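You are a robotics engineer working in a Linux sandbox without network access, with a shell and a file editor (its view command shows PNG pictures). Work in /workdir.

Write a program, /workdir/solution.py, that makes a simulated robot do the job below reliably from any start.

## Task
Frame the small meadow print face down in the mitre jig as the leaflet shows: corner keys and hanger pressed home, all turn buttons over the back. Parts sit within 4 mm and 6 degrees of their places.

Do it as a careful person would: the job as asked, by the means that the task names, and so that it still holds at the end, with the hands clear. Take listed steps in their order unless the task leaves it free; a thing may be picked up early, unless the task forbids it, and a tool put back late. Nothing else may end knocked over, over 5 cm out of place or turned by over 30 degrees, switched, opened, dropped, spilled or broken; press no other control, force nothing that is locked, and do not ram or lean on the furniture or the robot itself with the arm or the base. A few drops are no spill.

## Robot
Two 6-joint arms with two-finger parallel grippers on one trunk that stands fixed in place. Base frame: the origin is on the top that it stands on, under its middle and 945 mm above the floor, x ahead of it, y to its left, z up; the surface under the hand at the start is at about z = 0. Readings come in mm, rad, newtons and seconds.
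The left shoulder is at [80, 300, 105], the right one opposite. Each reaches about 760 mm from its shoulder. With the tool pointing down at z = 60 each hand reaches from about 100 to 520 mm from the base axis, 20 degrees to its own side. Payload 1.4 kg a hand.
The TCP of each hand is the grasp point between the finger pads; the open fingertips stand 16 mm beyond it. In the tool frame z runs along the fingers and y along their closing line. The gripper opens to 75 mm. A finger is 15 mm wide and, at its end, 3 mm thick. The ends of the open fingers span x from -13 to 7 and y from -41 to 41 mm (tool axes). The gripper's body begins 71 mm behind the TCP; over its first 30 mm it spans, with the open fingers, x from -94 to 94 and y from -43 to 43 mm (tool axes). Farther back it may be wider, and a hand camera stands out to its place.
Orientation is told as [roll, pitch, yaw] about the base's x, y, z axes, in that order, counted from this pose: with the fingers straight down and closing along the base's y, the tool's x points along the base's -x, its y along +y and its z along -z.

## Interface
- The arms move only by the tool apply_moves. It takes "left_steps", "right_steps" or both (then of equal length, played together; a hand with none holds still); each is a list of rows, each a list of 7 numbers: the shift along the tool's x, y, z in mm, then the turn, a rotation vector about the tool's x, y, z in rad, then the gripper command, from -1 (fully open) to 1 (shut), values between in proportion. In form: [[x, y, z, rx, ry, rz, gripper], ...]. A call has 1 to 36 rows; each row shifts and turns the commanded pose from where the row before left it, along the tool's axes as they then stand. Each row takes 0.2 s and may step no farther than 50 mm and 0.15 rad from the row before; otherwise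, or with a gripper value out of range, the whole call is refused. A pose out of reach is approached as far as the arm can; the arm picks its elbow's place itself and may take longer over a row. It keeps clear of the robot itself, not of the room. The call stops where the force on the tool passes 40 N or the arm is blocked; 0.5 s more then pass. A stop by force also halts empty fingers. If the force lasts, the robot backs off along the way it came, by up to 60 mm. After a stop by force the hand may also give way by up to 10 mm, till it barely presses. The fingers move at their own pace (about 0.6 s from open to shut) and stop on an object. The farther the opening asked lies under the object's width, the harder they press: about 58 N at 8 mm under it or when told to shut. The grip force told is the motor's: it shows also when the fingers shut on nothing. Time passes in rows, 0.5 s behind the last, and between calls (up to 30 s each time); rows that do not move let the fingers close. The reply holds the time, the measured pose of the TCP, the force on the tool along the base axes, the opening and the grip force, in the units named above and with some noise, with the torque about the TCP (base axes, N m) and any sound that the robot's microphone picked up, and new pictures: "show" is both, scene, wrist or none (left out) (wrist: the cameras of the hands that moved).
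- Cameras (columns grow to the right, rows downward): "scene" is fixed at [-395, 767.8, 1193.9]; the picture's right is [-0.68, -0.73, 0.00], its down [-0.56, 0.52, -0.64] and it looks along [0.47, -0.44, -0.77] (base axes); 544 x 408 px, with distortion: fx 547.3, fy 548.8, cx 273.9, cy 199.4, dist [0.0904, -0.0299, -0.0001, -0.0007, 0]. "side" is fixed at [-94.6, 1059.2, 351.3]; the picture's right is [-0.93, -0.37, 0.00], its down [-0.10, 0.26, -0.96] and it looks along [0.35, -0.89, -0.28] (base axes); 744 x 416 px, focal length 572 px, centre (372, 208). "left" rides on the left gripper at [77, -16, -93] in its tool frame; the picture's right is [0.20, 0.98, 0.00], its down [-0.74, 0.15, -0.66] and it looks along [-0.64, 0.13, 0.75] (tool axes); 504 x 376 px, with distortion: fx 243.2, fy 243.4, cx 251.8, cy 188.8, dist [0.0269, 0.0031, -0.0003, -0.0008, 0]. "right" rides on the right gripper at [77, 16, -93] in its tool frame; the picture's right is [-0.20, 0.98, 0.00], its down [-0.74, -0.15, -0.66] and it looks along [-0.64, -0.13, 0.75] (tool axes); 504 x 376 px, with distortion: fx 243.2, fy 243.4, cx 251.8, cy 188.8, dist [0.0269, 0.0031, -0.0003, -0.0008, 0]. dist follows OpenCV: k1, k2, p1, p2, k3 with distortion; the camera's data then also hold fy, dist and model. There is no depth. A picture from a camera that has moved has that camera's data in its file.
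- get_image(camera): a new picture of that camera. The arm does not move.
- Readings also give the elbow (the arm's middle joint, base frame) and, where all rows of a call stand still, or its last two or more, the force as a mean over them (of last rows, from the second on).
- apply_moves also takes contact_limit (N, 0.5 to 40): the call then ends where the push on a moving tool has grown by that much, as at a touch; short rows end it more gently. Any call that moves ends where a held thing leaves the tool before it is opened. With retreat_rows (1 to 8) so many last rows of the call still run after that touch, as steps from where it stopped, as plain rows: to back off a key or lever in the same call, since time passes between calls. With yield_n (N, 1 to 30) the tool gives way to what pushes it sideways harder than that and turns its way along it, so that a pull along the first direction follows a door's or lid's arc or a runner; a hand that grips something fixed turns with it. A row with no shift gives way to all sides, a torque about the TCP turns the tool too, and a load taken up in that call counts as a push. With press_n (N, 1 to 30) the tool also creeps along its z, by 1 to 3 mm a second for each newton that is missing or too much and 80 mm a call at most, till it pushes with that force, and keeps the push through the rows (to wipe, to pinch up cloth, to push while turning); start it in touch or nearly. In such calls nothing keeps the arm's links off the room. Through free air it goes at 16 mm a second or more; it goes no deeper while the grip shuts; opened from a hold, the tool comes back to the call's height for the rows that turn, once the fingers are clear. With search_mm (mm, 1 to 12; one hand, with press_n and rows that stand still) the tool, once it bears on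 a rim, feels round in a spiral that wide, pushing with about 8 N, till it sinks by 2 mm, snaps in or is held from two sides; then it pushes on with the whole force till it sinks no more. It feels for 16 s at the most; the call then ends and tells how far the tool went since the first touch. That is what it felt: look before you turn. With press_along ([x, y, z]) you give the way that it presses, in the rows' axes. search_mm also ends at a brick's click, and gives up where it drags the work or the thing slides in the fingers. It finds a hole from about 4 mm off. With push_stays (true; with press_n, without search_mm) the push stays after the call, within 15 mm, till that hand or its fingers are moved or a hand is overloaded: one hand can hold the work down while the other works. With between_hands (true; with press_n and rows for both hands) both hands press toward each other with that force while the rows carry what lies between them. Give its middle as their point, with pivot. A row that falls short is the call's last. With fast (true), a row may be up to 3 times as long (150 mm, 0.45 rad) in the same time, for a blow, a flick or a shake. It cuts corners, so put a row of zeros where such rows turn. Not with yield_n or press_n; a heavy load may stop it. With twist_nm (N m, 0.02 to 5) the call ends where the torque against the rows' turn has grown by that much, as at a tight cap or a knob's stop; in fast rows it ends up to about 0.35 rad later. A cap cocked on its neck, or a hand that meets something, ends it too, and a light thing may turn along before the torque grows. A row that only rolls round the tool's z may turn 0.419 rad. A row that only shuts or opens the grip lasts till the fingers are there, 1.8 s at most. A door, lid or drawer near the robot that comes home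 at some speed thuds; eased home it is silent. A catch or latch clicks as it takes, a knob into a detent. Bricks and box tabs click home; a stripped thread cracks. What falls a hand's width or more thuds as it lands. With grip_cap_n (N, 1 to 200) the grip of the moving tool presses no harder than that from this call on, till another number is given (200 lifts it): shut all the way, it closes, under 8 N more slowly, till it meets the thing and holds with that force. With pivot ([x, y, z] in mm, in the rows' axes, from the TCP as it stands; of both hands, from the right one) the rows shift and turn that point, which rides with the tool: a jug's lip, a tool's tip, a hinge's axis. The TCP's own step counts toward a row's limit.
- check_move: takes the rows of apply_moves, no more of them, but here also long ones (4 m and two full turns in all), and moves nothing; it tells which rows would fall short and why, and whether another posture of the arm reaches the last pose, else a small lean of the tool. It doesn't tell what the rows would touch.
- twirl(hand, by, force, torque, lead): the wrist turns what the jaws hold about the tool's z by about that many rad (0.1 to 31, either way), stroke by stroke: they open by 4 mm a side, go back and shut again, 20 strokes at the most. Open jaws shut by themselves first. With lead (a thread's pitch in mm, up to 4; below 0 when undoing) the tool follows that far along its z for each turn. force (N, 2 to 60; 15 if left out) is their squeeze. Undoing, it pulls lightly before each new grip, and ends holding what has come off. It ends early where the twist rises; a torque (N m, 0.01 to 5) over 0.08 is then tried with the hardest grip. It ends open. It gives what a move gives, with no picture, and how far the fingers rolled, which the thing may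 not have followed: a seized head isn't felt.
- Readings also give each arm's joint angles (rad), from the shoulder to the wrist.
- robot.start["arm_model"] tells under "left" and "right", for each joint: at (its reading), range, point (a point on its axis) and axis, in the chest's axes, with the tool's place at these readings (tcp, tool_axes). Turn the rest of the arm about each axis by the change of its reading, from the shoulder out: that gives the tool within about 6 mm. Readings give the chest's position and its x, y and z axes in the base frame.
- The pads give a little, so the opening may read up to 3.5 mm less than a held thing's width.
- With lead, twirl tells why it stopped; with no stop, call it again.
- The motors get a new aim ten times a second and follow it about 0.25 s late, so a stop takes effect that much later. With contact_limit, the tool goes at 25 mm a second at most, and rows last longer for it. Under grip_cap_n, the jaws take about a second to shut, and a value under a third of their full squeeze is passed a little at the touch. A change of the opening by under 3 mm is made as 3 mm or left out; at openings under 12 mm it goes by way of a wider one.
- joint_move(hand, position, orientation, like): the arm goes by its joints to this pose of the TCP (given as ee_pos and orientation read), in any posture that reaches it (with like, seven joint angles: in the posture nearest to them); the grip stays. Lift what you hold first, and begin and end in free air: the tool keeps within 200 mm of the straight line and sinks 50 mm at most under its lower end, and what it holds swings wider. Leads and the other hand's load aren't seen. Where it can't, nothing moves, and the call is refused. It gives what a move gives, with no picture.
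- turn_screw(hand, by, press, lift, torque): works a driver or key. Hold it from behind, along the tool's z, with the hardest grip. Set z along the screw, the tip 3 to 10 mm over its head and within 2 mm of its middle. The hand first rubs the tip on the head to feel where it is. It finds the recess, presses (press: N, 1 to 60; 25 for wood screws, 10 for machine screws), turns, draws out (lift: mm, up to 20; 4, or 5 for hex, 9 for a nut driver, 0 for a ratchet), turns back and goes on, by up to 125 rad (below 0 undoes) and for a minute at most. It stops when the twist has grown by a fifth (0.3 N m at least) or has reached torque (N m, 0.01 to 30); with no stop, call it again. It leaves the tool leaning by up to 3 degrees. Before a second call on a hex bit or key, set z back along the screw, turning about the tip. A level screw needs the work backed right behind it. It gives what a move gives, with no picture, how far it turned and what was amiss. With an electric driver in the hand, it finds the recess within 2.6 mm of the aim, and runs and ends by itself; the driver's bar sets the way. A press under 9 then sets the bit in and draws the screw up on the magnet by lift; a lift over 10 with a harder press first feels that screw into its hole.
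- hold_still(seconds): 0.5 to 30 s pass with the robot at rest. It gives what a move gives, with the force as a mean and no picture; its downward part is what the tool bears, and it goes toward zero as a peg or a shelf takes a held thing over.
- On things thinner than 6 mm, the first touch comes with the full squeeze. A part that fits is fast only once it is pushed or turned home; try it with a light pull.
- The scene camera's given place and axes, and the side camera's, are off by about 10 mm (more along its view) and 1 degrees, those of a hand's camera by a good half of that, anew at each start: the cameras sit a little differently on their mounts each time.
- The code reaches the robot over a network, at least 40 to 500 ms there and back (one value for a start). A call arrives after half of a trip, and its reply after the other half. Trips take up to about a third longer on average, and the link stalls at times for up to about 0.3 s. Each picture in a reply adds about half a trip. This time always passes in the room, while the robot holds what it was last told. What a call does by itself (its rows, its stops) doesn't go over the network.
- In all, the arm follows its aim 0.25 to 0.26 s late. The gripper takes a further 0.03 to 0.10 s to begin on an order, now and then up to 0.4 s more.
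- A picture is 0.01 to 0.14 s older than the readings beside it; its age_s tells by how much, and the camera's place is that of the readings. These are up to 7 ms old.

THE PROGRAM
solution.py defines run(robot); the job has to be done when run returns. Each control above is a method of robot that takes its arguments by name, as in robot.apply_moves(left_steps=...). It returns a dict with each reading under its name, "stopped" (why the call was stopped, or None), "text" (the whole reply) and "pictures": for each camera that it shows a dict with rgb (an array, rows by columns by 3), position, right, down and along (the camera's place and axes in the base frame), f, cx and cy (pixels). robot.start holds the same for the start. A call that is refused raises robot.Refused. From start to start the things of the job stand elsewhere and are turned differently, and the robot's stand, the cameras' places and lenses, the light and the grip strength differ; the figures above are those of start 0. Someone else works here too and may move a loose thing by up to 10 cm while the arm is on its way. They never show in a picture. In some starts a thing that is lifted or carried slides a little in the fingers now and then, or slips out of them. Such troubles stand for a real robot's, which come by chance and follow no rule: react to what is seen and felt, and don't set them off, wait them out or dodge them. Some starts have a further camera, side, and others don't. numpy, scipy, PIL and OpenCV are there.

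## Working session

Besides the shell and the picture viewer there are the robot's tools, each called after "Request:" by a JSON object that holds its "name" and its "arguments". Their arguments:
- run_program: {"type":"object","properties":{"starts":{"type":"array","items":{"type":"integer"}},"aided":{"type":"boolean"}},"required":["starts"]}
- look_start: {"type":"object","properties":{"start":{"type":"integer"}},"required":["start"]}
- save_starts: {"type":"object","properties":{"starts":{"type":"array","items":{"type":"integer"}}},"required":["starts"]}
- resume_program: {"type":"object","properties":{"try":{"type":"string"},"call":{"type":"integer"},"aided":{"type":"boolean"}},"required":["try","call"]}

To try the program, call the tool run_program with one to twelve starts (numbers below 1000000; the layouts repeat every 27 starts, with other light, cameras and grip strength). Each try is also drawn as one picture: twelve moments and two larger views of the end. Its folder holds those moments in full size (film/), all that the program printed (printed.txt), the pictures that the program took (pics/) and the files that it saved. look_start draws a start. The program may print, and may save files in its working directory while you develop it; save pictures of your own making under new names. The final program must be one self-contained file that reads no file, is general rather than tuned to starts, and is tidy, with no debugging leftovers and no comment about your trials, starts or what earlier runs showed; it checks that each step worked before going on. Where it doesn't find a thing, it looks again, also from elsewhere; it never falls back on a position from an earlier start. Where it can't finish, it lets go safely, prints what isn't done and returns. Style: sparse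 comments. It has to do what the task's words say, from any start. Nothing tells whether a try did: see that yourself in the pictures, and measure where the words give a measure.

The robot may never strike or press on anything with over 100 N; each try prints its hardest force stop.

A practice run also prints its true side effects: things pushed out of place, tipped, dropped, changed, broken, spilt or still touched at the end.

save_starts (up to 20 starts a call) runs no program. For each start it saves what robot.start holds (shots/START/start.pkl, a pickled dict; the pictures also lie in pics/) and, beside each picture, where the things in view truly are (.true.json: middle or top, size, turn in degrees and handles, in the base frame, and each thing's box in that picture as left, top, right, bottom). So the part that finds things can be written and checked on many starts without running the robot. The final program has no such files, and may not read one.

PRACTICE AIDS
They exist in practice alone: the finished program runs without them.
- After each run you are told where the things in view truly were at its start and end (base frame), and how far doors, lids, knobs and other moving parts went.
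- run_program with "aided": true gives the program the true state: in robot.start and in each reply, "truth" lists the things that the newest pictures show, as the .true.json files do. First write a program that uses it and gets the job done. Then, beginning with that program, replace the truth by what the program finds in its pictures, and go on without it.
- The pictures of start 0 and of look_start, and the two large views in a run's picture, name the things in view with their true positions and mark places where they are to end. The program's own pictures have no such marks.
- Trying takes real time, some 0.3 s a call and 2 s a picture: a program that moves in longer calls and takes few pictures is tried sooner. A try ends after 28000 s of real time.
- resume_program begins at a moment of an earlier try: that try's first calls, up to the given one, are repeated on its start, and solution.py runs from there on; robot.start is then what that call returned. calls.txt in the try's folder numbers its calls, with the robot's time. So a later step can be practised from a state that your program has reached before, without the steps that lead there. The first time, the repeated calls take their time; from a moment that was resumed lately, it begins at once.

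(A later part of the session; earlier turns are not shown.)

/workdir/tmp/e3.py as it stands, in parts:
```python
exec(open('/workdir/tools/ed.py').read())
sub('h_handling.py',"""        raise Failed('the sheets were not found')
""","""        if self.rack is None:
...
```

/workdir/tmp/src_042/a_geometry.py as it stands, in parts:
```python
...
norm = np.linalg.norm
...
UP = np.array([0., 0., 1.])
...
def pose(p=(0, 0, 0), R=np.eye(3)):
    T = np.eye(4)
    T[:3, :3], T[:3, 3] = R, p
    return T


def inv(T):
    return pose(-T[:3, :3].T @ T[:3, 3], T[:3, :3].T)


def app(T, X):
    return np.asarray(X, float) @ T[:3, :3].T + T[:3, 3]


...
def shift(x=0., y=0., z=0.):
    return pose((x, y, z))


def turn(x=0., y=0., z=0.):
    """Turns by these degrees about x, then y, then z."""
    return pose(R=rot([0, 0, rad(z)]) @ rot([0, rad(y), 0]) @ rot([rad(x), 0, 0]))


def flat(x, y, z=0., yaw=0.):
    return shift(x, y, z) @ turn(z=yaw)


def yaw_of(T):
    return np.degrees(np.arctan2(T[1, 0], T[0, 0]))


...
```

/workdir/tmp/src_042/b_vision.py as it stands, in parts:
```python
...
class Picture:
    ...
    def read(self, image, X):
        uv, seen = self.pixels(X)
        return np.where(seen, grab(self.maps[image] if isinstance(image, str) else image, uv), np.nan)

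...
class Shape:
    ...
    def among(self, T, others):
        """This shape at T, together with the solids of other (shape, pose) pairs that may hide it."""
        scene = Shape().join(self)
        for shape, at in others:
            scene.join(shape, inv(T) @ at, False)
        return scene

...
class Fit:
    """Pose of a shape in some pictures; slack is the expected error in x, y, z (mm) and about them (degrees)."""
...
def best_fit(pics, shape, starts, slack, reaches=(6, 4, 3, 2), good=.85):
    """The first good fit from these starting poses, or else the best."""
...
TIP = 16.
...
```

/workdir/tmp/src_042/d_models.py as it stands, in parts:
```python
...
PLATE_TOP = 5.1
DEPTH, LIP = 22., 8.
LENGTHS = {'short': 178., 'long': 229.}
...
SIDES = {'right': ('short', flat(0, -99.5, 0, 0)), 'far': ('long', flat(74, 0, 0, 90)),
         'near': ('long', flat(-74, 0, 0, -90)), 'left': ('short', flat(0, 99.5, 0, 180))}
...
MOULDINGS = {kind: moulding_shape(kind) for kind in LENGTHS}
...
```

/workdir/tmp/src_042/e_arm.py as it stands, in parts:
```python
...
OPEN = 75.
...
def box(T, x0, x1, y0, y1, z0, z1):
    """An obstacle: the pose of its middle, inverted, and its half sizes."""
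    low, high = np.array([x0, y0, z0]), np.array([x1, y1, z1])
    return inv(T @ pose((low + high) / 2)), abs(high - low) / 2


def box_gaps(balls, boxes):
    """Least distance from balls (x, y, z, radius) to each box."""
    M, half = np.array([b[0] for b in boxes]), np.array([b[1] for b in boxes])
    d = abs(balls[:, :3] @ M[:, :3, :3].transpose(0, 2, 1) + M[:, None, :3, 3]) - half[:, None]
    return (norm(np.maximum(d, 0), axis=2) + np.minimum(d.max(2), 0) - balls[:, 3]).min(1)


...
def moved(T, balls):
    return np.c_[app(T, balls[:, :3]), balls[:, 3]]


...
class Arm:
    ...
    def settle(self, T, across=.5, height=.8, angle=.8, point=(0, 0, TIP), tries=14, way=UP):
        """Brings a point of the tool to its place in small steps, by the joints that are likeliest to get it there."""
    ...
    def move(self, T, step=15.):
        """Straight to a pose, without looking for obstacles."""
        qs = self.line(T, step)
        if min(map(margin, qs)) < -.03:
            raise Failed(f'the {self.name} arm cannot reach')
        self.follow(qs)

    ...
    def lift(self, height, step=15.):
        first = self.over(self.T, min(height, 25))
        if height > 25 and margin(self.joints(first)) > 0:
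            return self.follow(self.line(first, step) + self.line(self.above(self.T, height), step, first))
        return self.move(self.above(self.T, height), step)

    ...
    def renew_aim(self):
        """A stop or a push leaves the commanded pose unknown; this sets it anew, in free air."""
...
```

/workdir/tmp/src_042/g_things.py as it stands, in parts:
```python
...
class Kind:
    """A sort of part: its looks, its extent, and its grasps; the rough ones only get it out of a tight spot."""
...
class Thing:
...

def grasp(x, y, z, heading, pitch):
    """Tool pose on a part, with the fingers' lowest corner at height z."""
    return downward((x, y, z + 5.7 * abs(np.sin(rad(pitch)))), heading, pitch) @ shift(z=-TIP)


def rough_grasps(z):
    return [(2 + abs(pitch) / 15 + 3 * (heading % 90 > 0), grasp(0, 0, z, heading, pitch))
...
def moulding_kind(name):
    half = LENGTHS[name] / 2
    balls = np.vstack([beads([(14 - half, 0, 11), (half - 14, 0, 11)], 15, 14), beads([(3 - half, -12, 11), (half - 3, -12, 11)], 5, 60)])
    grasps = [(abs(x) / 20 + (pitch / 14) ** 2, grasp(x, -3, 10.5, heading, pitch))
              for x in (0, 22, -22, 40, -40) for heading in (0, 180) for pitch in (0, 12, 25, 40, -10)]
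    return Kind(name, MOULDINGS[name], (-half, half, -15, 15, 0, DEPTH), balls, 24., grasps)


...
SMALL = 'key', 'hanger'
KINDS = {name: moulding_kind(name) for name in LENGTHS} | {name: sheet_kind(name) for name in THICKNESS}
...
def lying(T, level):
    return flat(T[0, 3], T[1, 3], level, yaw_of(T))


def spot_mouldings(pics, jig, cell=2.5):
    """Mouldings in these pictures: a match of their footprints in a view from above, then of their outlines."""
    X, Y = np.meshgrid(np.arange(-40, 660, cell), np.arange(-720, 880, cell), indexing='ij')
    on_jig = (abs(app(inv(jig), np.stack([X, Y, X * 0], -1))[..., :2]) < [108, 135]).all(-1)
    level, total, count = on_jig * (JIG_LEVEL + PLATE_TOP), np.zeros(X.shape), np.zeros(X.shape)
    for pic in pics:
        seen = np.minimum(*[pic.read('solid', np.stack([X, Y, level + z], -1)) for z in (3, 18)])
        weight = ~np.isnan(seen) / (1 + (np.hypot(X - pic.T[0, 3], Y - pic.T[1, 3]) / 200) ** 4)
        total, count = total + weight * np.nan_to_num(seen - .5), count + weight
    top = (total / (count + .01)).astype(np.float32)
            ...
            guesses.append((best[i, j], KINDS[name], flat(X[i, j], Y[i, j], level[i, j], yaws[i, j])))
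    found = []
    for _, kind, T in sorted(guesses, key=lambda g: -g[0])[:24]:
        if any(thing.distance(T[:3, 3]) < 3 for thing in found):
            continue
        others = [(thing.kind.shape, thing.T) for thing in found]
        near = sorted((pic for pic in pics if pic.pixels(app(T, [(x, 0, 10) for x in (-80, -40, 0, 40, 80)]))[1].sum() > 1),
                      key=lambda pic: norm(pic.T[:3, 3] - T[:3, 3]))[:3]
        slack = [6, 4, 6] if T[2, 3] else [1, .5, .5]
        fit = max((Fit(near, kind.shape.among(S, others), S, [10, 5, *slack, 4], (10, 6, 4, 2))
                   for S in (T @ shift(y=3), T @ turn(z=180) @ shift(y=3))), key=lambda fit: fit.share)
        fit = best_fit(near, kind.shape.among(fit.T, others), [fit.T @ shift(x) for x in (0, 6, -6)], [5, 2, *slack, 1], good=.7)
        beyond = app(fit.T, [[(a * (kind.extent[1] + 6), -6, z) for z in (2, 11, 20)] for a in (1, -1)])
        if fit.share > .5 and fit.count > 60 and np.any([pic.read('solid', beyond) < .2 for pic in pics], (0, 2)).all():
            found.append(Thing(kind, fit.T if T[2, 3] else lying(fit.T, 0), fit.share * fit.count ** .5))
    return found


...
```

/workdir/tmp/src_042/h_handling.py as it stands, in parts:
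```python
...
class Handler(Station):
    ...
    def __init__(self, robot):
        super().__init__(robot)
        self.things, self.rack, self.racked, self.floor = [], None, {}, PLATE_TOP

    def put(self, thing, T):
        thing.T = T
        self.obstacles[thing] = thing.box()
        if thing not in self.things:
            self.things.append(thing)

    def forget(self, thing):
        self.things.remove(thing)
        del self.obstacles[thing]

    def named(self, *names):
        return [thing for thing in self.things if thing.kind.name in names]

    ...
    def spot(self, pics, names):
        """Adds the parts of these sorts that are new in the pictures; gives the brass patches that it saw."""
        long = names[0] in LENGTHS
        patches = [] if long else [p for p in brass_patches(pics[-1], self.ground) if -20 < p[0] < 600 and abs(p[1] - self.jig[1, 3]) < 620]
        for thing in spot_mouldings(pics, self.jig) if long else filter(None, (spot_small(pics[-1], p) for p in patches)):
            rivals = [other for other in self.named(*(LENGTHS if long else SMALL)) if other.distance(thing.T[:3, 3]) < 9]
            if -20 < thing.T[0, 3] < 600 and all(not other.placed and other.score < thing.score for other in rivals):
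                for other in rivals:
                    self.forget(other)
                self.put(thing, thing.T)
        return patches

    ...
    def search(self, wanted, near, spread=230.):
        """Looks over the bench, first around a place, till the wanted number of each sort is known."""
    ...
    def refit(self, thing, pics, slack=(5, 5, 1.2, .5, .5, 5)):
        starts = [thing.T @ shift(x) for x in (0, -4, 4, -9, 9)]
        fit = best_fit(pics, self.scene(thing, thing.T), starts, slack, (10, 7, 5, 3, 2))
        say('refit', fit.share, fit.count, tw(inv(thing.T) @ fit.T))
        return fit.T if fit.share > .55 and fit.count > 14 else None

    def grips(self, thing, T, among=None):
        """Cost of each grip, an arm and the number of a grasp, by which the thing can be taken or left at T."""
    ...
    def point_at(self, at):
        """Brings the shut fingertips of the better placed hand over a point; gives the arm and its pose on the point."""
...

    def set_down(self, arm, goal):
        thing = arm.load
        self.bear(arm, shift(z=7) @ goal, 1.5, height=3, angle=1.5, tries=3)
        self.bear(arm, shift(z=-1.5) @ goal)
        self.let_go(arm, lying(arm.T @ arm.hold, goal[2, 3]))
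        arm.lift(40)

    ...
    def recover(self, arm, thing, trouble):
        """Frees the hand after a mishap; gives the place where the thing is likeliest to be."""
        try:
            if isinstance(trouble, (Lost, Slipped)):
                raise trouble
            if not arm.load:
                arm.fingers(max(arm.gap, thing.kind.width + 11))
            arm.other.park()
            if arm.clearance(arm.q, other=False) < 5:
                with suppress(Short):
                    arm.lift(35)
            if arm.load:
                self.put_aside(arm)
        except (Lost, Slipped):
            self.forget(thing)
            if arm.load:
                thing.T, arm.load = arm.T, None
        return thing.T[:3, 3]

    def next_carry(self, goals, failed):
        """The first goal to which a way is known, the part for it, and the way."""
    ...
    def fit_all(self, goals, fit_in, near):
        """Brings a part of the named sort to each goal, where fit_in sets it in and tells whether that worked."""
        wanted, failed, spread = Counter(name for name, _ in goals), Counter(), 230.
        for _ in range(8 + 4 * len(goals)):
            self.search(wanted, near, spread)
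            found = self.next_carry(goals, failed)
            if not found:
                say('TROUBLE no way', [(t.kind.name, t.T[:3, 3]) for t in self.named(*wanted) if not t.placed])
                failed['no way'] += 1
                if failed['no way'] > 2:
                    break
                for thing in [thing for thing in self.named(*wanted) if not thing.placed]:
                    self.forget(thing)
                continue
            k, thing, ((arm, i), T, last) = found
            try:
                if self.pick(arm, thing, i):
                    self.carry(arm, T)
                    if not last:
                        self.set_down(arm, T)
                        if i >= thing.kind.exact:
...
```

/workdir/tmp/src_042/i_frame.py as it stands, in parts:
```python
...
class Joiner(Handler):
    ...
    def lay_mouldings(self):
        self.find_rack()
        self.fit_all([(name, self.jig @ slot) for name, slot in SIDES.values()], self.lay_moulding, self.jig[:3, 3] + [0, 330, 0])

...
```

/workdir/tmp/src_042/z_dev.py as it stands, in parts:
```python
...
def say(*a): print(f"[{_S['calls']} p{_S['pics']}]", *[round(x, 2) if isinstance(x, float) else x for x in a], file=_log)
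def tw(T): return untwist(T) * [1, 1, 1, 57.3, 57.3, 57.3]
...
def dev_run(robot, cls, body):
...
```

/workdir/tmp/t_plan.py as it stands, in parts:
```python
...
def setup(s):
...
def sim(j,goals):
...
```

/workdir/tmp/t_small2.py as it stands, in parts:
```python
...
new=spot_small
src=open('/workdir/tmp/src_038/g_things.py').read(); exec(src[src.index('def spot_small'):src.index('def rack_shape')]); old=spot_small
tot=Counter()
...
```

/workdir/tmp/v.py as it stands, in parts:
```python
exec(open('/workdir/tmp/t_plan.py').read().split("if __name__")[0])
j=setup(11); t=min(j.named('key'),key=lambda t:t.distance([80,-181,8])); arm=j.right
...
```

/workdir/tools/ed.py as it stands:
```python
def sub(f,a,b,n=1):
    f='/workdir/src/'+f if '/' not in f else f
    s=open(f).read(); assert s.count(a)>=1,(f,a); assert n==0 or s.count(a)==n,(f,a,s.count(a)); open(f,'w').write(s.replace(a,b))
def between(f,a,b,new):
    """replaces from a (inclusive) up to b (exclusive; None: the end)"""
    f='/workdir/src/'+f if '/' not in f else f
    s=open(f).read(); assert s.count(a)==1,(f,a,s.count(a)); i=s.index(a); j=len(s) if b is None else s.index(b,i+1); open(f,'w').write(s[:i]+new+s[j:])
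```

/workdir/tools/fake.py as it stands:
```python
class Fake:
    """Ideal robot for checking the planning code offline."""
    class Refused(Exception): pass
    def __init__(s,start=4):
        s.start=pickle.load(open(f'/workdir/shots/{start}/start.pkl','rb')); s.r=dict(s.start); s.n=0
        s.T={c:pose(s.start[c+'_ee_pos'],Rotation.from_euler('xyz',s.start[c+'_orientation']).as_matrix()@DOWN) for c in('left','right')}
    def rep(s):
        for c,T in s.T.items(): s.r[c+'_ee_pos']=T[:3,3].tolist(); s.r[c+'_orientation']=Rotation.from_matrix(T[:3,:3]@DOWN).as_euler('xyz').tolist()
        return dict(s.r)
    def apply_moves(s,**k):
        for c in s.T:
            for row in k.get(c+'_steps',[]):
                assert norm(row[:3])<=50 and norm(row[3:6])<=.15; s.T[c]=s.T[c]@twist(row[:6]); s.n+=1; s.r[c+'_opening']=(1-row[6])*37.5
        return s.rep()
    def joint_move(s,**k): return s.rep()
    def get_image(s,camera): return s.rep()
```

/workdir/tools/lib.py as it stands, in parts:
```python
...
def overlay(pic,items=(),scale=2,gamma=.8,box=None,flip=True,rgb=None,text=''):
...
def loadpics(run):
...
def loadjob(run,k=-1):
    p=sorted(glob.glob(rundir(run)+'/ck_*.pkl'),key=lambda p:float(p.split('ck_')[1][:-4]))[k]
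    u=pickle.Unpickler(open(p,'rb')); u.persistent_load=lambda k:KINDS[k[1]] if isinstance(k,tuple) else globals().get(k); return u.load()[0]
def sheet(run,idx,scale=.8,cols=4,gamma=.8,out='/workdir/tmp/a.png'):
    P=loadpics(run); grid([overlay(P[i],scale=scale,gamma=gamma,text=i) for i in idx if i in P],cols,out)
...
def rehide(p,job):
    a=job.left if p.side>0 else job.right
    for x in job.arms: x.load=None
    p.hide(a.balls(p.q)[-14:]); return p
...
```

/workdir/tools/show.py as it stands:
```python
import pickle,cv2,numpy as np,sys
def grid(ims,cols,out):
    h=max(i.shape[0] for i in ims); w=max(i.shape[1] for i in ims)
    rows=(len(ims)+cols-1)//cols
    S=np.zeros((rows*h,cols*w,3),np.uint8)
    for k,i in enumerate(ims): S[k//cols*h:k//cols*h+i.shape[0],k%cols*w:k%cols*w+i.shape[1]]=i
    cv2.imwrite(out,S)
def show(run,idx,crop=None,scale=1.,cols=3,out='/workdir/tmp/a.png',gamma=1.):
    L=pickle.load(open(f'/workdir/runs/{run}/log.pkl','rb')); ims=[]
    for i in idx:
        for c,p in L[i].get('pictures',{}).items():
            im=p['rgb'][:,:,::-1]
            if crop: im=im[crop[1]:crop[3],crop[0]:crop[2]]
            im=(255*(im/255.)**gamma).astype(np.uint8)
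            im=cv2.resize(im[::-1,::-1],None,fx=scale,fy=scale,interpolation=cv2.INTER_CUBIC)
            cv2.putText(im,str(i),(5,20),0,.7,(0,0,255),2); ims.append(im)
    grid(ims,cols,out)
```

```bash
cd /workdir && grep -H -B1 "TROUBLE" runs/042*/log.txt runs/038_start78/log.txt | grep -v "^--" | cut -c6-210; grep -A30 "left the tool" runs/038_start78/log.txt | cut -c1-150 | sed -n 1,40p; sed -n 90,95p runs/038_start78/calls.txt; grep -h -E "\] (hold|sheet)" runs/042*/log.txt | awk '{gsub(/[\[\]]/," "); if ($6^2+$7^2+$8^2>25 || $9^2+$10^2+$11^2>16) print}' | head -30
```

```text
042_start27/log.txt-[136 p29] ODD apply_moves {} {'stopped': 'stopped in row 8 (left hand): the held thing left the tool; the commanded pose is now the measured one', 'stopped in row 8 (left hand)': 'the h
042_start27/log.txt:[136 p29] TROUBLE something slipped out of the left hand
042_start27/log.txt-[956 p124] ODD apply_moves {} {'stopped': 'stopped in row 6 (right hand): the held thing left the tool; the commanded pose is now the measured one', 'stopped in row 6 (right hand)': 'th
042_start27/log.txt:[956 p124] TROUBLE something slipped out of the right hand
042_start31/log.txt-[272 p49] refit 0.0 0 [0. 0. 0. 0. 0. 0.]
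042_start31/log.txt:[272 p49] TROUBLE the key is gone
042_start32/log.txt-[931 p131] refit 0.43 94 [  3.69  -2.12  -4.5   -6.2  -14.37  -1.26]
042_start32/log.txt:[931 p131] TROUBLE the hanger is not where it was put
042_start34/log.txt-[198 p42] grip 0.0 [ 0.36 -0.2   0.98  0.08  0.34  0.1 ]
042_start34/log.txt:[200 p42] TROUBLE the short was missed
042_start34/log.txt-[601 p92] draw print 17 [4, 5, 6, 11, 12, 13, 17, 18, 19, 20, 24, 25, 26, 27]
042_start34/log.txt:[601 p92] TROUBLE the right arm has no room at its goal
042_start53/log.txt-[152 p33] refit 0.89 447 [ 1.08  0.06  3.9  -1.59 -1.91 -0.11]
042_start53/log.txt:[152 p33] TROUBLE not home
042_start53/log.txt-[185 p37] refit 0.86 421 [-0.19  0.28  1.83  0.08  0.56 -0.4 ]
042_start53/log.txt:[185 p37] TROUBLE not home
042_start53/log.txt-[478 p71] refit 0.0 0 [0. 0. 0. 0. 0. 0.]
042_start53/log.txt:[478 p71] TROUBLE the key is gone
042_start65/log.txt-[344 p60] refit 0.0 0 [0. 0. 0. 0. 0. 0.]
042_start65/log.txt:[344 p60] TROUBLE the key is gone
042_start65/log.txt-[844 p121] post 1.0 32 [ 0.62 -1.68  0.    0.    0.    0.  ]
042_start65/log.txt:[844 p121] TROUBLE the right arm cannot reach
042_start75/log.txt-[220 p40] grip 0.0 [ 0.44 -0.03  0.83 -0.19  0.29  0.32]
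042_start75/log.txt:[222 p40] TROUBLE the short was missed
042_start75/log.txt:[225 p41] TROUBLE no way [('short', array([547.65, 155.25,   0.  ]))]
042_start75/log.txt:[228 p42] TROUBLE no way [('short', array([547.64, 155.3 ,   0.  ]))]
042_start75/log.txt:[231 p43] TROUBLE no way [('short', array([547.  , 155.76,   0.  ]))]
038_start78/log.txt-[93 p26] ODD apply_moves {} {'stopped': 'stopped in row 6 (left hand): the held thing left the tool; the commanded pose is now the measured one', 'stopped in row 6 (left hand)': 'the he
038_start78/log.txt:[93 p26] TROUBLE something slipped out of the left hand
038_start78/log.txt-[276 p56] refit 0.77 319 [ 0.43 -0.01  0.13 -0.38  0.22  0.36]
038_start78/log.txt:[276 p56] TROUBLE no way [('short', array([ 417.53, -411.65,    0.  ]))]
038_start78/log.txt-[316 p69] anchor 1.0 350 [ 0.68  0.22  0.29  0.01 -0.04 -0.  ]
038_start78/log.txt:[325 p72] TROUBLE no way [('short', array([ 415.16, -411.31,    0.  ]))]
038_start78/log.txt-[404 p96] refit 0.27 66 [ 1.36  0.55 -0.37 -0.04 -0.06  0.83]
038_start78/log.txt:[404 p96] TROUBLE the short is gone
038_start78/log.txt-[448 p110] refit 0.22 43 [-2.71 -0.67  0.23  0.05 -0.16  0.52]
038_start78/log.txt:[448 p110] TROUBLE the short is gone
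[93 p26] ODD apply_moves {} {'stopped': 'stopped in row 6 (left hand): the held thing left the tool; the commanded pose is now the measured one', 'sto
[93 p26] TROUBLE something slipped out of the left hand
[112 p32] anchor 0.97 314 [ 0.45  0.31 -0.53  0.04 -0.02 -0.07]
[133 p38] anchor 1.0 416 [-0.36  0.41 -0.25  0.01 -0.01 -0.  ]
[138 p39] anchor 0.99 398 [ 0.01  0.58 -0.34  0.03  0.03  0.02]
[148 p42] anchor 0.91 164 [ 0.99  0.26 -0.2   0.02  0.    0.07]
[148 p42] plan short [437.36 442.15   0.  ] 12.47 left 1 [299.66 -84.56  17.1 ] -60.13 False
[151 p43] refit 0.77 143 [ 2.17  0.68 -0.35  0.08 -0.04  0.05]
[157 p43] grip 23.1 [ 0.63 -0.33 -0.6  -0.    0.04  0.1 ]
[162 p44] anchor 0.98 505 [-0.2  -0.33  0.35 -0.03  0.03 -0.05]
[162 p44] hold 0.75 100 [-0.72 -0.09  0.72  0.05 -0.38  0.13]
[165 p44] offset [-0.32  0.04 -1.31  0.04  0.25 -0.07] [ 1.5 -2.3 -0.4]
[166 p44] offset [ 0.24 -0.18  1.69 -0.01 -0.16  0.12] [ 3.3 -6.   1.3]
[168 p44] plan short [299.62 -84.86  17.1 ] 2.0 right 0 [ 299.44 -184.06   12.  ] -0.13 True
[172 p45] anchor 1.0 417 [ 0.74  1.07 -0.12  0.12 -0.1  -0.05]
[172 p45] refit 0.99 261 [-2.37 -0.58 -0.38  0.24  0.19 -0.07]
[180 p45] grip 23.1 [-0.68  0.53  1.11 -0.02  0.84 -0.79]
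[184 p46] anchor 0.99 413 [ 1.31  0.26  0.08  0.03 -0.04 -0.07]
[184 p46] hold 0.94 137 [-1.48 -0.15 -0.28 -0.06 -0.18 -0.36]
[185 p46] offset [ 0.6   0.49  0.97  0.11 -0.3   0.25] [2.5 2.9 0. ]
[186 p46] offset [ 0.45  0.1  -0.15 -0.17  0.26  0.01] [ 0.4 -0.5  2. ]
[187 p46] offset [ 0.34 -0.87 -1.24 -0.16  0.22 -0.05] [ 0.3 -0.3  1. ]
[192 p46] offset [ 0.41 -0.23  0.1   0.03 -0.01 -0.08] [-1.2 -0.2  0.7]
[193 p46] offset [-0.16 -0.65 -0.45  0.04 -0.02 -0.15] [1.7 0.1 1.5]
[198 p47] anchor 0.98 491 [-0.51 -0.16 -0.24 -0.04  0.03  0.02]
[201 p48] anchor 0.91 363 [-0.31  0.18  0.19  0.01 -0.01 -0.03]
[201 p48] refit 0.88 335 [-0.64 -0.34 -0.19  0.08 -0.02 -0.09]
[201 p48] plan long [267.09 130.59   0.  ] 5.91 left 16 [373.66 -84.73  12.  ] 89.87 True
[204 p49] refit 0.95 281 [-1.88  0.22 -0.36 -0.13 -0.28  0.11]
[212 p49] grip 23.1 [-0.05  0.56  1.77 -0.02  0.01  0.44]
[217 p50] anchor 0.92 330 [-0.31 -0.14  0.24 -0.03  0.   -0.  ]
90 198.3 s apply_moves
91 199.5 s apply_moves
92 200.9 s apply_moves
93 202.8 s apply_moves
94 204.4 s joint_move
95 206.4 s apply_moves
 878 p126  hold 0.59 30  -1.09 -0.36 -0.85  0.04 -0.2   8.16 
 881 p127  hold 0.77 34  -0.1   0.03 -0.29 -0.02 -0.25  6.69 
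 897 p128  hold 0.69 24  -1.68 -0.18 -0.57 -0.01  0.09 13.27 
 912 p129  hold 0.67 30   -0.02  -0.74  -0.06   0.04   0.34 -15.02 
 632 p95  sheet 0.96 123  -7.7   2.24  0.74 -0.07  0.13 -4.22 
 679 p92  sheet 0.92 129  -7.74 -8.55  0.24  0.1   0.13  6.89 
 844 p121  hold 0.8 86  -0.36 -0.4  -1.07  0.03 -0.06  8.53 
```

```bash
cd /workdir && cat > tmp/t_moved.py <<'E'
__name__='x'
exec(open('/workdir/tmp/t_plan.py').read())
rng=np.random.default_rng(1); tot=Counter(); bad=Counter()
for s in map(int,sys.argv[2:]):
    j=setup(s); ms=j.named(*LENGTHS)
    for phase in 0,1:
        if phase:
            for t in ms: j.forget(t)
            for name,slot in SIDES.values(): t=Thing(KINDS[name],None); j.put(t,j.jig@slot); t.placed=True
        for t in (j.named(*SMALL) if phase else ms):
            T0=t.T; n=0
            while n<int(sys.argv[1]):
                a,d=rng.uniform(0,6.28),rng.uniform(40,100)
                T=flat(T0[0,3]+d*np.cos(a),T0[1,3]+d*np.sin(a),0,yaw_of(T0)+rng.uniform(-30,30))
                B=moved(T,t.kind.balls)
                boxes=[b for k,b in j.obstacles.items() if k not in (t,'low','bench')]+[box(np.eye(4),15,105,y-100,y+100,0,20) for y in (300,-300)]
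                if box_gaps(B,boxes).min()<3 or (norm(B[:,:2],axis=1)-B[:,3]).min()<60 or B[:,0].min()<0: continue
                n+=1; j.put(t,T); k=t.kind.name; tot[k]+=1
                if not j.grips(t,T): bad[k]+=1; print(s,k,T[:2,3].round(),round(yaw_of(T)),'Jy',j.jig[1,3],'rack',j.rack[:2,3],flush=True)
            j.put(t,T0)
print(tot,bad)
E
(python tmp/t_moved.py 4 0 1 2 3 4 5 6 7 8 9 10 11 12 > tmp/m1.txt &  python tmp/t_moved.py 4 13 14 15 16 17 18 19 20 21 23 24 25 26 > tmp/m2.txt; wait); cat tmp/m1.txt tmp/m2.txt
```

```text
3 key [ 350. -314.] -159 Jy 115.0 rack [ 436. -260.]
5 key [ 375. -313.] -132 Jy -85.0 rack [ 448. -423.]
8 key [ 123. -294.] 131 Jy -85.0 rack [ 419. -426.]
11 key [ 120. -228.] 152 Jy 115.0 rack [ 399. -217.]
11 key [ 119. -266.] 142 Jy 115.0 rack [ 399. -217.]
11 key [ 127. -351.] -117 Jy 115.0 rack [ 399. -217.]
Counter({'key': 196, 'long': 104, 'short': 104, 'hanger': 48}) Counter({'key': 6})
13 key [ 506. -297.] 15 Jy -85.0 rack [ 424. -435.]
13 key [ 470. -322.] 41 Jy -85.0 rack [ 424. -435.]
13 hanger [ 353. -330.] 177 Jy -85.0 rack [ 424. -435.]
14 long [530. 586.] -37 Jy 115.0 rack [ 447. -215.]
14 long [536. 676.] -36 Jy 115.0 rack [ 447. -215.]
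19 key [ 318. -436.] -43 Jy -85.0 rack [ 426. -436.]
20 hanger [ 407. -510.] 168 Jy -85.0 rack [ 489. -417.]
25 short [309. 259.] 10 Jy -85.0 rack [ 458. -455.]
26 key [ 365. -230.] -107 Jy 115.0 rack [ 470. -248.]
26 key [ 129. -326.] -39 Jy 115.0 rack [ 470. -248.]
Counter({'key': 204, 'long': 104, 'short': 104, 'hanger': 52}) Counter({'key': 5, 'hanger': 2, 'long': 2, 'short': 1})
```

```bash
cd /workdir && python - <<'E'
exec(open('tools/ed.py').read())
sub('g_things.py',"""    return Kind(name, MOULDINGS[name], (-half, half, -15, 15, 0, DEPTH), balls, 24., grasps)""",
"""    rough = [(4 + abs(x) / 30 + pitch / 15, grasp(x, -3, 7, heading, pitch))
             for x in (half - 27, half - 45, 0, 45 - half, 27 - half) for heading in (0, 180) for pitch in (0, 20, 35, 46)]
    return Kind(name, MOULDINGS[name], (-half, half, -15, 15, 0, DEPTH), balls, 24., grasps, rough)""")
E
cat > tmp/t75.py <<'E'
__name__='x'
exec(open('/workdir/tmp/t_plan.py').read())
for s,name,p in (21,'short',(547.6,155.3,-3)),(21,'short',(547.6,155.3,177)),(21,'short',(547.6,155.3,-12)),(14,'long',(530,586,-37)),(14,'long',(536,676,-36)),(25,'short',(309,259,10)):
    j=setup(s); t=min(j.named(name),key=lambda t:norm(t.T[:2,3]-p[:2])); print(t.T[:2,3],yaw_of(t.T)); j.put(t,flat(p[0],p[1],0,p[2]))
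    print(s,[(a.name,i,round(c,1)) for (a,i),c in j.grips(t,t.T).items()]); t0=time.time()
    print(sim(j,[(name,j.jig@slot) for name,slot in SIDES.values()]),time.time()-t0)
E
python tmp/t75.py
```

```text
[468. 185.] -2.0
21 []
lRRlR NOWAY [('short', array([548., 155.]), -3)] 6.063226938247681
[468. 185.] -2.0
21 []
lRRlR NOWAY [('short', array([548., 155.]), 177)] 6.573058128356934
[468. 185.] -2.0
21 [('left', 85, np.float64(16.5))]
l(6 s)RRlRlR 11.350862264633179
[484. 632.] -12.0
14 [('left', 69, np.float64(9.2)), ('left', 77, np.float64(12.1))]
LLlLlL 4.090421676635742
[484. 632.] -12.0
14 []
LLlL NOWAY [('long', array([536., 676.]), -36)] 2.1217617988586426
[279. 320.] -4.0
25 []
RlRLlR 5.280829429626465
```

```bash
cd /workdir && python - <<'E'
exec(open('tools/ed.py').read())
sub('g_things.py',"""    rough = [(4 + abs(x) / 30 + pitch / 15, grasp(x, -3, 7, heading, pitch))
             for x in (half - 27, half - 45, 0, 45 - half, 27 - half) for heading in (0, 180) for pitch in (0, 20, 35, 46)]""",
"""    rough = [(4 + abs(x) / 30 + pitch / 15 + abs(roll) / 5, grasp(x, -3, 9, heading, pitch, roll))
             for x in (half - 27, 0, 27 - half) for heading in (0, 180) for pitch in (0, 20, 35, 46) for roll in (0, 16, -16)]""")
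sub('g_things.py',"def grasp(x, y, z, heading, pitch):","def grasp(x, y, z, heading, pitch, roll=0.):")
sub('g_things.py',"heading, pitch) @ shift(z=-TIP)\n\n\ndef rough","heading, pitch) @ turn(x=roll) @ shift(z=-TIP)\n\n\ndef rough")
E
python tmp/t75.py
```

```text
[468. 185.] -2.0
21 [('left', 84, np.float64(18.1)), ('left', 102, np.float64(16.8)), ('left', 105, np.float64(15.1)), ('left', 108, np.float64(14.5))]
l(8 s)RRlRlR 14.003119230270386
[468. 185.] -2.0
21 [('left', 63, np.float64(14.4)), ('left', 66, np.float64(11.7)), ('left', 69, 12.6), ('left', 72, np.float64(13.5)), ('left', 90, np.float64(10.9)), ('left', 93, np.float64(11.2)), ('left', 96, np.float64(11.5))]
l(8 s)RRlRlL 13.488682270050049
[468. 185.] -2.0
21 [('left', 84, np.float64(22.2)), ('left', 102, np.float64(14.9)), ('left', 105, 12.6), ('left', 107, np.float64(14.5)), ('left', 108, 13.3)]
l(6 s)RRlRlR 11.130343437194824
[484. 632.] -12.0
14 [('left', 58, np.float64(17.9)), ('left', 61, 14.2), ('left', 79, 9.5), ('left', 82, 10.5), ('left', 83, np.float64(9.4)), ('left', 85, 11.3), ('left', 87, np.float64(8.8)), ('left', 100, 11.1), ('left', 103, 12.4), ('left', 106, 13.4), ('left', 109, 14.2), ('left', 111, 11.1), ('left', 114, np.float64(12.5)), ('left', 117, np.float64(13.8))]
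LLlLlL 6.3486878871917725
[484. 632.] -12.0
14 [('left', 61, np.float64(19.1)), ('left', 85, np.float64(11.4)), ('left', 109, np.float64(15.1))]
LLlLlL 4.754056453704834
[279. 320.] -4.0
25 []
RlRLlR 4.626117467880249
```

```bash
cd /workdir && python - <<'E'
exec(open('tools/ed.py').read())
sub('g_things.py',"""def spot_mouldings(pics, jig, cell=2.5):
    \"\"\"Mouldings in these pictures: a match of their footprints in a view from above, then of their outlines.\"\"\"""",
"""def resting(shape, roll):
    \"\"\"Pose of a shape that lies on the ground, rolled by this angle.\"\"\"
    points = app(turn(x=roll), shape.edges[:, 0])
    body = points[np.repeat(shape.kinds[:1], len(points)) == shape.kinds]
    return shift(0, -(body[:, 1].min() + body[:, 1].max()) / 2, -points[:, 2].min()) @ turn(x=roll)


def spot_mouldings(pics, jig, fallen, cell=2.5):
    \"\"\"Mouldings in these pictures: a match of their footprints in a view from above, then of their outlines.\"\"\"""")
between('g_things.py',"        slack = [6, 4, 6] if T[2, 3] else [1, .5, .5]","        beyond = app(","""        slack = [6, 4, 6] if T[2, 3] or fallen else [1, .5, .5]
        lies = [shift(y=3)] + [resting(kind.shape, roll) for roll in (90, 142, -113) if fallen]
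        fit = max((Fit(near, kind.shape.among(S, others), S, [10, 5, *slack, 4], (10, 6, 4, 2))
                   for lie in lies for S in (T @ lie, T @ turn(z=180) @ lie)), key=lambda fit: fit.share)
        fit = best_fit(near, kind.shape.among(fit.T, others), [fit.T @ shift(x) for x in (0, 6, -6)], [5, 2, *slack, 1], good=.7)
""")
sub('g_things.py',"fit.T if T[2, 3] else lying(fit.T, 0)","fit.T if T[2, 3] or fallen else lying(fit.T, 0)")
sub('h_handling.py',"spot_mouldings(pics, self.jig) if long","spot_mouldings(pics, self.jig, self.fallen) if long")
sub('h_handling.py',"self.things, self.rack, self.racked, self.floor = [], None, {}, PLATE_TOP","self.things, self.rack, self.racked, self.floor, self.fallen = [], None, {}, PLATE_TOP, False")
E
rm -f tmp/a.png; python - <<'E'
exec(open('tools/lib.py').read())
P=loadpics('038_start78'); job=loadjob('038_start78',0)
out=[]
for idx in [27],[27,28],[27,28,29],[23,24,25]:
    pics=[rehide(P[i],job) for i in idx]; t=time.time()
    F=spot_mouldings(pics,job.jig,True); print(idx,round(time.time()-t,1))
    for f in F: print('  ',f.kind.name,f.T[:3,3],Rotation.from_matrix(f.T[:3,:3]).as_euler('xyz',degrees=True),round(f.score,1))
    out.append(overlay(pics[-1],[(f.kind.shape,f.T) for f in F],scale=1.5,text=idx))
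grid(out,2,'tmp/a.png')
E
```

```text
[27] 3.7
[27, 28] 4.0
   short [339.82 218.75  14.5 ] [89.66  0.29  4.67] 12.5
   long [365.3  361.03  -0.14] [ 0.51  0.86 -0.03] 12.2
   long [266.83 130.52  -0.97] [ -0.7    0.52 159.65] 12.1
[27, 28, 29] 5.7
   short [339.82 218.75  14.5 ] [89.66  0.29  4.67] 12.5
   long [365.22 362.15  -0.77] [0.26 0.47 0.16] 15.3
   long [266.83 130.52  -0.97] [ -0.7    0.52 159.65] 12.1
   short [437.5  442.11   1.27] [1.3  0.42 2.65] 10.7
[23, 24, 25] 4.0
   long [267.17 129.72   0.73] [  0.59  -0.63 159.59] 12.3
   short [341.61 254.12   1.16] [-0.22  0.25 -1.98] 13.2
```

View /workdir/tmp/a.png

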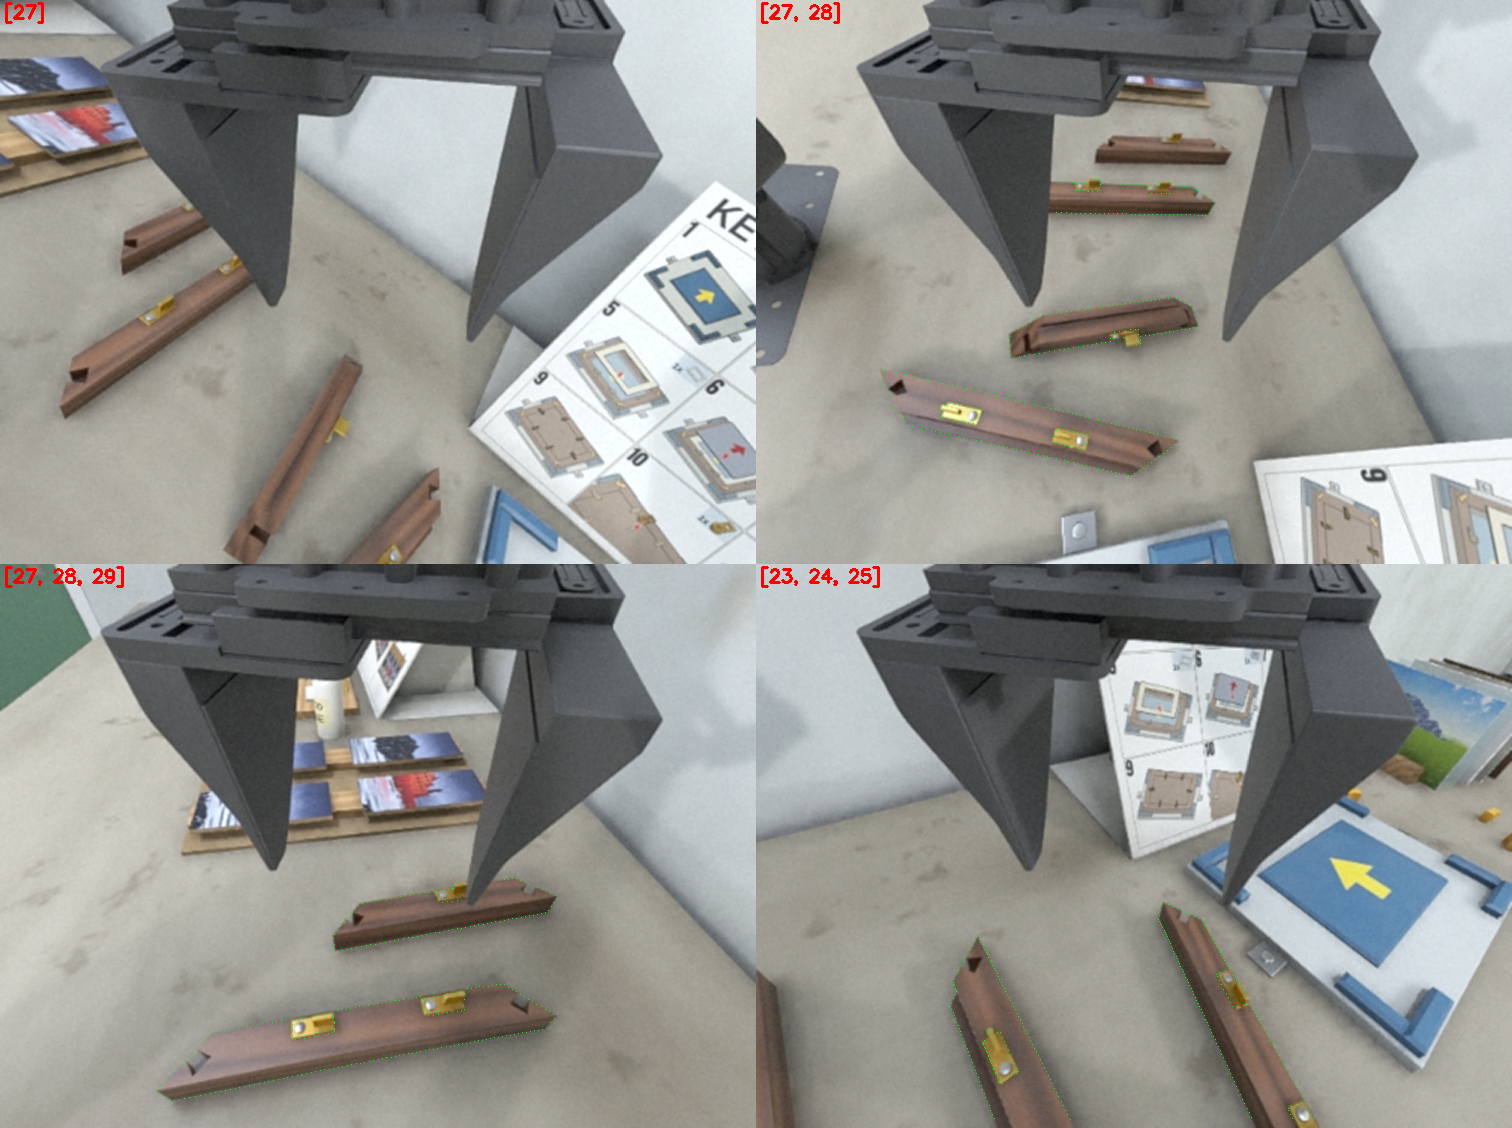

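```bash
cd /workdir && python - <<'E'
exec(open('tools/ed.py').read())
sub('g_things.py',"    body = points[np.repeat(shape.kinds[:1], len(points)) == shape.kinds]\n","    body = points[shape.kinds == shape.kinds[0]]\n")
sub('h_handling.py',"""    def set_down(self, arm, goal):""","""    def roll_over(self, thing):
        \"\"\"Topples a moulding that lies on its side towards its face, with the fingertips on its highest edge.\"\"\"
        def ridge(T):
            return max(app(T, [(0, y, z) for y in (-15, 15) for z in (1, LIP / 2)]), key=lambda p: p[2])

        arm, tool = self.point_at(ridge(thing.T))
        T = self.refit(thing, [arm.picture])
        if T is not None:
            tool[:3, 3] += ridge(T) - ridge(thing.T)
            way = -T[:3, 2] * [1, 1, 0] / norm(T[:2, 2])
            arm.move(shift(z=5) @ tool, 8)
            arm.settle(shift(z=5) @ tool, 1.2, 2, 2, tries=4)
            arm.move(shift(z=-4) @ tool, 3)
            say('ridge', tw(inv(tool) @ arm.T), arm.force)
            arm.move(pose(34 * way - 7 * UP) @ tool, 3)
            say('rolled', tw(inv(tool) @ arm.T), arm.force)
            arm.lift(45)

    def set_down(self, arm, goal):""")
sub('h_handling.py',"""            self.search(wanted, near, spread)
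            found = self.next_carry(goals, failed)
""","""            self.search(wanted, near, spread)
            tipped = next((thing for thing in self.named(*wanted) if thing.T[2, 2] < .7), None)
            if tipped:
                self.roll_over(tipped)
                self.forget(tipped)
                near, spread = tipped.T[:3, 3], 60.
                continue
            found = self.next_carry(goals, failed)
""")
sub('h_handling.py',"""        except (Lost, Slipped):
            self.forget(thing)
            if arm.load:
                thing.T, arm.load = arm.T, None""","""        except (Lost, Slipped):
            self.forget(thing)
            if arm.load:
                thing.T, arm.load, self.fallen = arm.T, None, True""")
sub('h_handling.py',"""            if -20 < thing.T[0, 3] < 600 and all(""","""            free = box_gaps(np.array([[*thing.T[:3, 3], 0]]), [self.obstacles['holder']])[0] > 0
            if free and -20 < thing.T[0, 3] < 600 and all(""")
E
cat > dev/x45.py <<'E'
FROM='038_start78/'+os.path.basename(sorted(glob.glob('/workdir/runs/038_start78/ck_*'))[0])
def body(job):
    job.fallen = True; job.rack = None; job.left.gap = OPEN
    for a in job.arms: a.renew_aim()
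    job.left.lift(40)
    job.lay_mouldings()
    print('laid')
def run(robot): dev_run(robot, Framer, body)
E
ls runs/038_start78/; ./build.sh dev/x45.py
```

```text
calls.txt
ck_138.0.pkl
film
film.png
log.txt
pics
pics.pkl
printed.txt
solution.py
2246 solution.py
```

Request:
{"name": "resume_program", "arguments": {"try": "038_start78", "call": 94, "aided": true}}

```text
start 78: the program ran to its end; ended at 592 s after 208 calls; force stops 0; side effects: none; picture: runs/045_start78/film.png
truly, at the start (base frame, mm): long walnut moulding middle [268.0, 130.0, 11.0], turned 160.0 degrees; short walnut moulding middle [342.0, 254.0, 11.0], turned -2.0 degrees; long walnut moulding middle [365.0, 361.0, 11.0], turned 0.0 degrees; short walnut moulding middle [437.0, 442.0, 11.0], turned 2.0 degrees; acrylic glazing middle [395.0, -449.0, 70.0], turned -17.0 degrees; window mount middle [374.0, -518.0, 70.0], turned -17.0 degrees; small meadow print middle [405.0, -414.0, 70.0], turned -17.0 degrees; foam filler sheet middle [384.0, -485.0, 70.0], turned -17.0 degrees; hardboard back middle [363.0, -556.0, 70.0], turned -17.0 degrees; dovetail key middle [218.0, -335.0, 8.0], turned 152.0 degrees; dovetail key middle [144.0, -484.0, 8.0], turned -156.0 degrees; dovetail key middle [253.0, -382.0, 8.0], turned 124.0 degrees; dovetail key middle [381.0, -248.0, 8.0], turned -78.0 degrees; press-on hanger middle [107.0, -151.0, 5.0], turned -43.0 degrees; third turn button middle [352.0, 256.0, 26.0], turned to 0.0 degrees (shut 0.0, open 110.0); fifth turn button middle [415.0, 363.0, 26.0], turned to 0.0 degrees (shut 0.0, open 110.0)
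truly, at the end (base frame, mm): long walnut moulding middle [374.0, -85.0, 23.0], turned 90.0 degrees; short walnut moulding middle [301.0, -185.0, 23.0], turned 0.0 degrees; long walnut moulding middle [226.0, -86.0, 23.0], turned -90.0 degrees; short walnut moulding middle [299.0, 15.0, 23.0], turned -180.0 degrees; acrylic glazing middle [395.0, -449.0, 70.0], turned -17.0 degrees; window mount middle [374.0, -518.0, 70.0], turned -17.0 degrees; small meadow print middle [405.0, -414.0, 70.0], turned -17.0 degrees; foam filler sheet middle [384.0, -485.0, 70.0], turned -17.0 degrees; hardboard back middle [363.0, -556.0, 70.0], turned -17.0 degrees; dovetail key middle [218.0, -335.0, 8.0], turned 152.0 degrees; dovetail key middle [144.0, -484.0, 8.0], turned -156.0 degrees; dovetail key middle [253.0, -382.0, 8.0], turned 124.0 degrees; dovetail key middle [381.0, -248.0, 8.0], turned -78.0 degrees; press-on hanger middle [107.0, -151.0, 5.0], turned -43.0 degrees; sixth turn button middle [289.0, 13.0, 38.0], turned to 0.0 degrees (shut 0.0, open 110.0); second turn button middle [372.0, -36.0, 38.0], turned to 0.0 degrees (shut 0.0, open 110.0)
truly, parts that move: third turn button turns from 0 (shut) to 110 (open) degrees: 0 at the start, 0 to 0 on the way, 0 at the end; fifth turn button turns from 0 (shut) to 110 (open) degrees: 0 at the start, 0 to 0 on the way, 0 at the end; fourth turn button turns from 0 (shut) to 110 (open) degrees: 0 at the start, 0 to 0 on the way, 0 at the end; second turn button turns from 0 (shut) to 110 (open) degrees: 0 at the start, 0 to 0 on the way, 0 at the end; first turn button turns from 0 (shut) to 110 (open) degrees: 0 at the start, 0 to 0 on the way, 0 at the end; sixth turn button turns from 0 (shut) to 110 (open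) degrees: 0 at the start, 0 to 0 on the way, 0 at the end
laid
```

```bash
cd /workdir && grep -E "ridge|rolled|plan|TROUBLE" runs/045_start78/log.txt | cut -c1-160
```

```text
[25 p6] ridge [-1.43 -0.66 -2.4   0.04  0.02  0.01] [ 1.4 -1.1  8.2]
[26 p6] rolled [11.3  30.33  5.73  0.15 -0.24  0.11] [ 1.5 -0.8 -0.3]
[38 p8] ridge [-0.84 -0.57 -1.41  0.06  0.04  0.08] [ 3.1 -1.4  7.9]
[39 p8] rolled [10.3  31.35  5.53 -0.08 -0.85  0.02] [ 4.5 -1.1 -0.3]
[43 p9] plan short [338.1  231.86  -0.56] 11.25 left 0 [299.74 -46.56  17.1 ] 44.87 False
[58 p11] plan short [300.94 -46.22  17.1 ] 2.15 right 0 [ 299.44 -184.06   12.  ] -0.13 True
[90 p15] plan long [266.69 131.25  -2.  ] 5.9 left 16 [373.66 -84.73  12.  ] 89.87 True
[128 p19] plan long [365.28 361.39   0.53] 2.61 left 0 [225.66 -84.4   12.  ] -90.13 True
[158 p23] plan short [444.12 444.58  -6.  ] 12.02 left 0 [299.74 -46.56  17.1 ] -105.13 False
[177 p25] plan short [300.54 -46.45  17.1 ] 2.49 right 5 [299.88  14.94  12.  ] 179.87 True
```

```bash
cd /workdir && sed -n 1,22p runs/045_start78/log.txt | cut -c1-160; rm -f tmp/a.png; python - <<'E'
exec(open('tools/lib.py').read())
sheet('045_start78',[6,7,8,9],scale=1.2,cols=2)
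E
```

```text
[7 p1] rack 0.96 406 [ 383.94 -485.82   -0.28] -16.95
[23 p6] refit 0.88 135 [ 2.34 -3.66  0.98 -0.21 -0.03  0.35]
[25 p6] ridge [-1.43 -0.66 -2.4   0.04  0.02  0.01] [ 1.4 -1.1  8.2]
[26 p6] rolled [11.3  30.33  5.73  0.15 -0.24  0.11] [ 1.5 -0.8 -0.3]
[34 p8] refit 0.82 128 [ 1.81 -1.55  3.14 -0.07 -0.01 -0.29]
[38 p8] ridge [-0.84 -0.57 -1.41  0.06  0.04  0.08] [ 3.1 -1.4  7.9]
[39 p8] rolled [10.3  31.35  5.53 -0.08 -0.85  0.02] [ 4.5 -1.1 -0.3]
[43 p9] plan short [338.1  231.86  -0.56] 11.25 left 0 [299.74 -46.56  17.1 ] 44.87 False
[46 p10] refit 0.89 166 [ 1.33 -0.22 -0.06  0.2  -0.03 -0.09]
[50 p10] grip 23.1 [-0.04  0.28  0.28 -0.17  0.07 -0.04]
[54 p11] anchor 0.97 441 [-0.12  0.45  0.15  0.03  0.04  0.02]
[54 p11] hold 0.71 97 [-0.36  0.07  0.44  0.06 -0.39 -0.02]
[55 p11] offset [0.43 0.02 0.05 0.28 0.1  0.08] [-2.9  2.7 -0.4]
[56 p11] offset [ 1.09 -0.6   2.25 -0.05 -0.02  0.16] [ 0.9 -0.6  0.6]
[58 p11] plan short [300.94 -46.22  17.1 ] 2.15 right 0 [ 299.44 -184.06   12.  ] -0.13 True
[62 p12] anchor 0.98 574 [-0.    0.49  0.09  0.03  0.1   0.07]
[62 p12] refit 0.98 253 [-0.49 -0.11 -0.18 -0.04  0.27 -0.26]
[71 p12] grip 23.1 [-0.21  0.27 -0.83  0.08 -0.26 -0.17]
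[75 p13] anchor 0.99 327 [ 1.01  0.54  0.27  0.04 -0.05  0.02]
[75 p13] hold 0.95 173 [-1.33 -0.14 -0.9  -0.05 -0.14 -0.15]
[77 p13] offset [-0.37 -0.53  0.38 -0.09 -0.14 -0.16] [1.6 1.4 0.4]
[78 p13] offset [ 0.55  0.17  0.07  0.08 -0.04 -0.12] [-0.1 -0.2  0.8]
```

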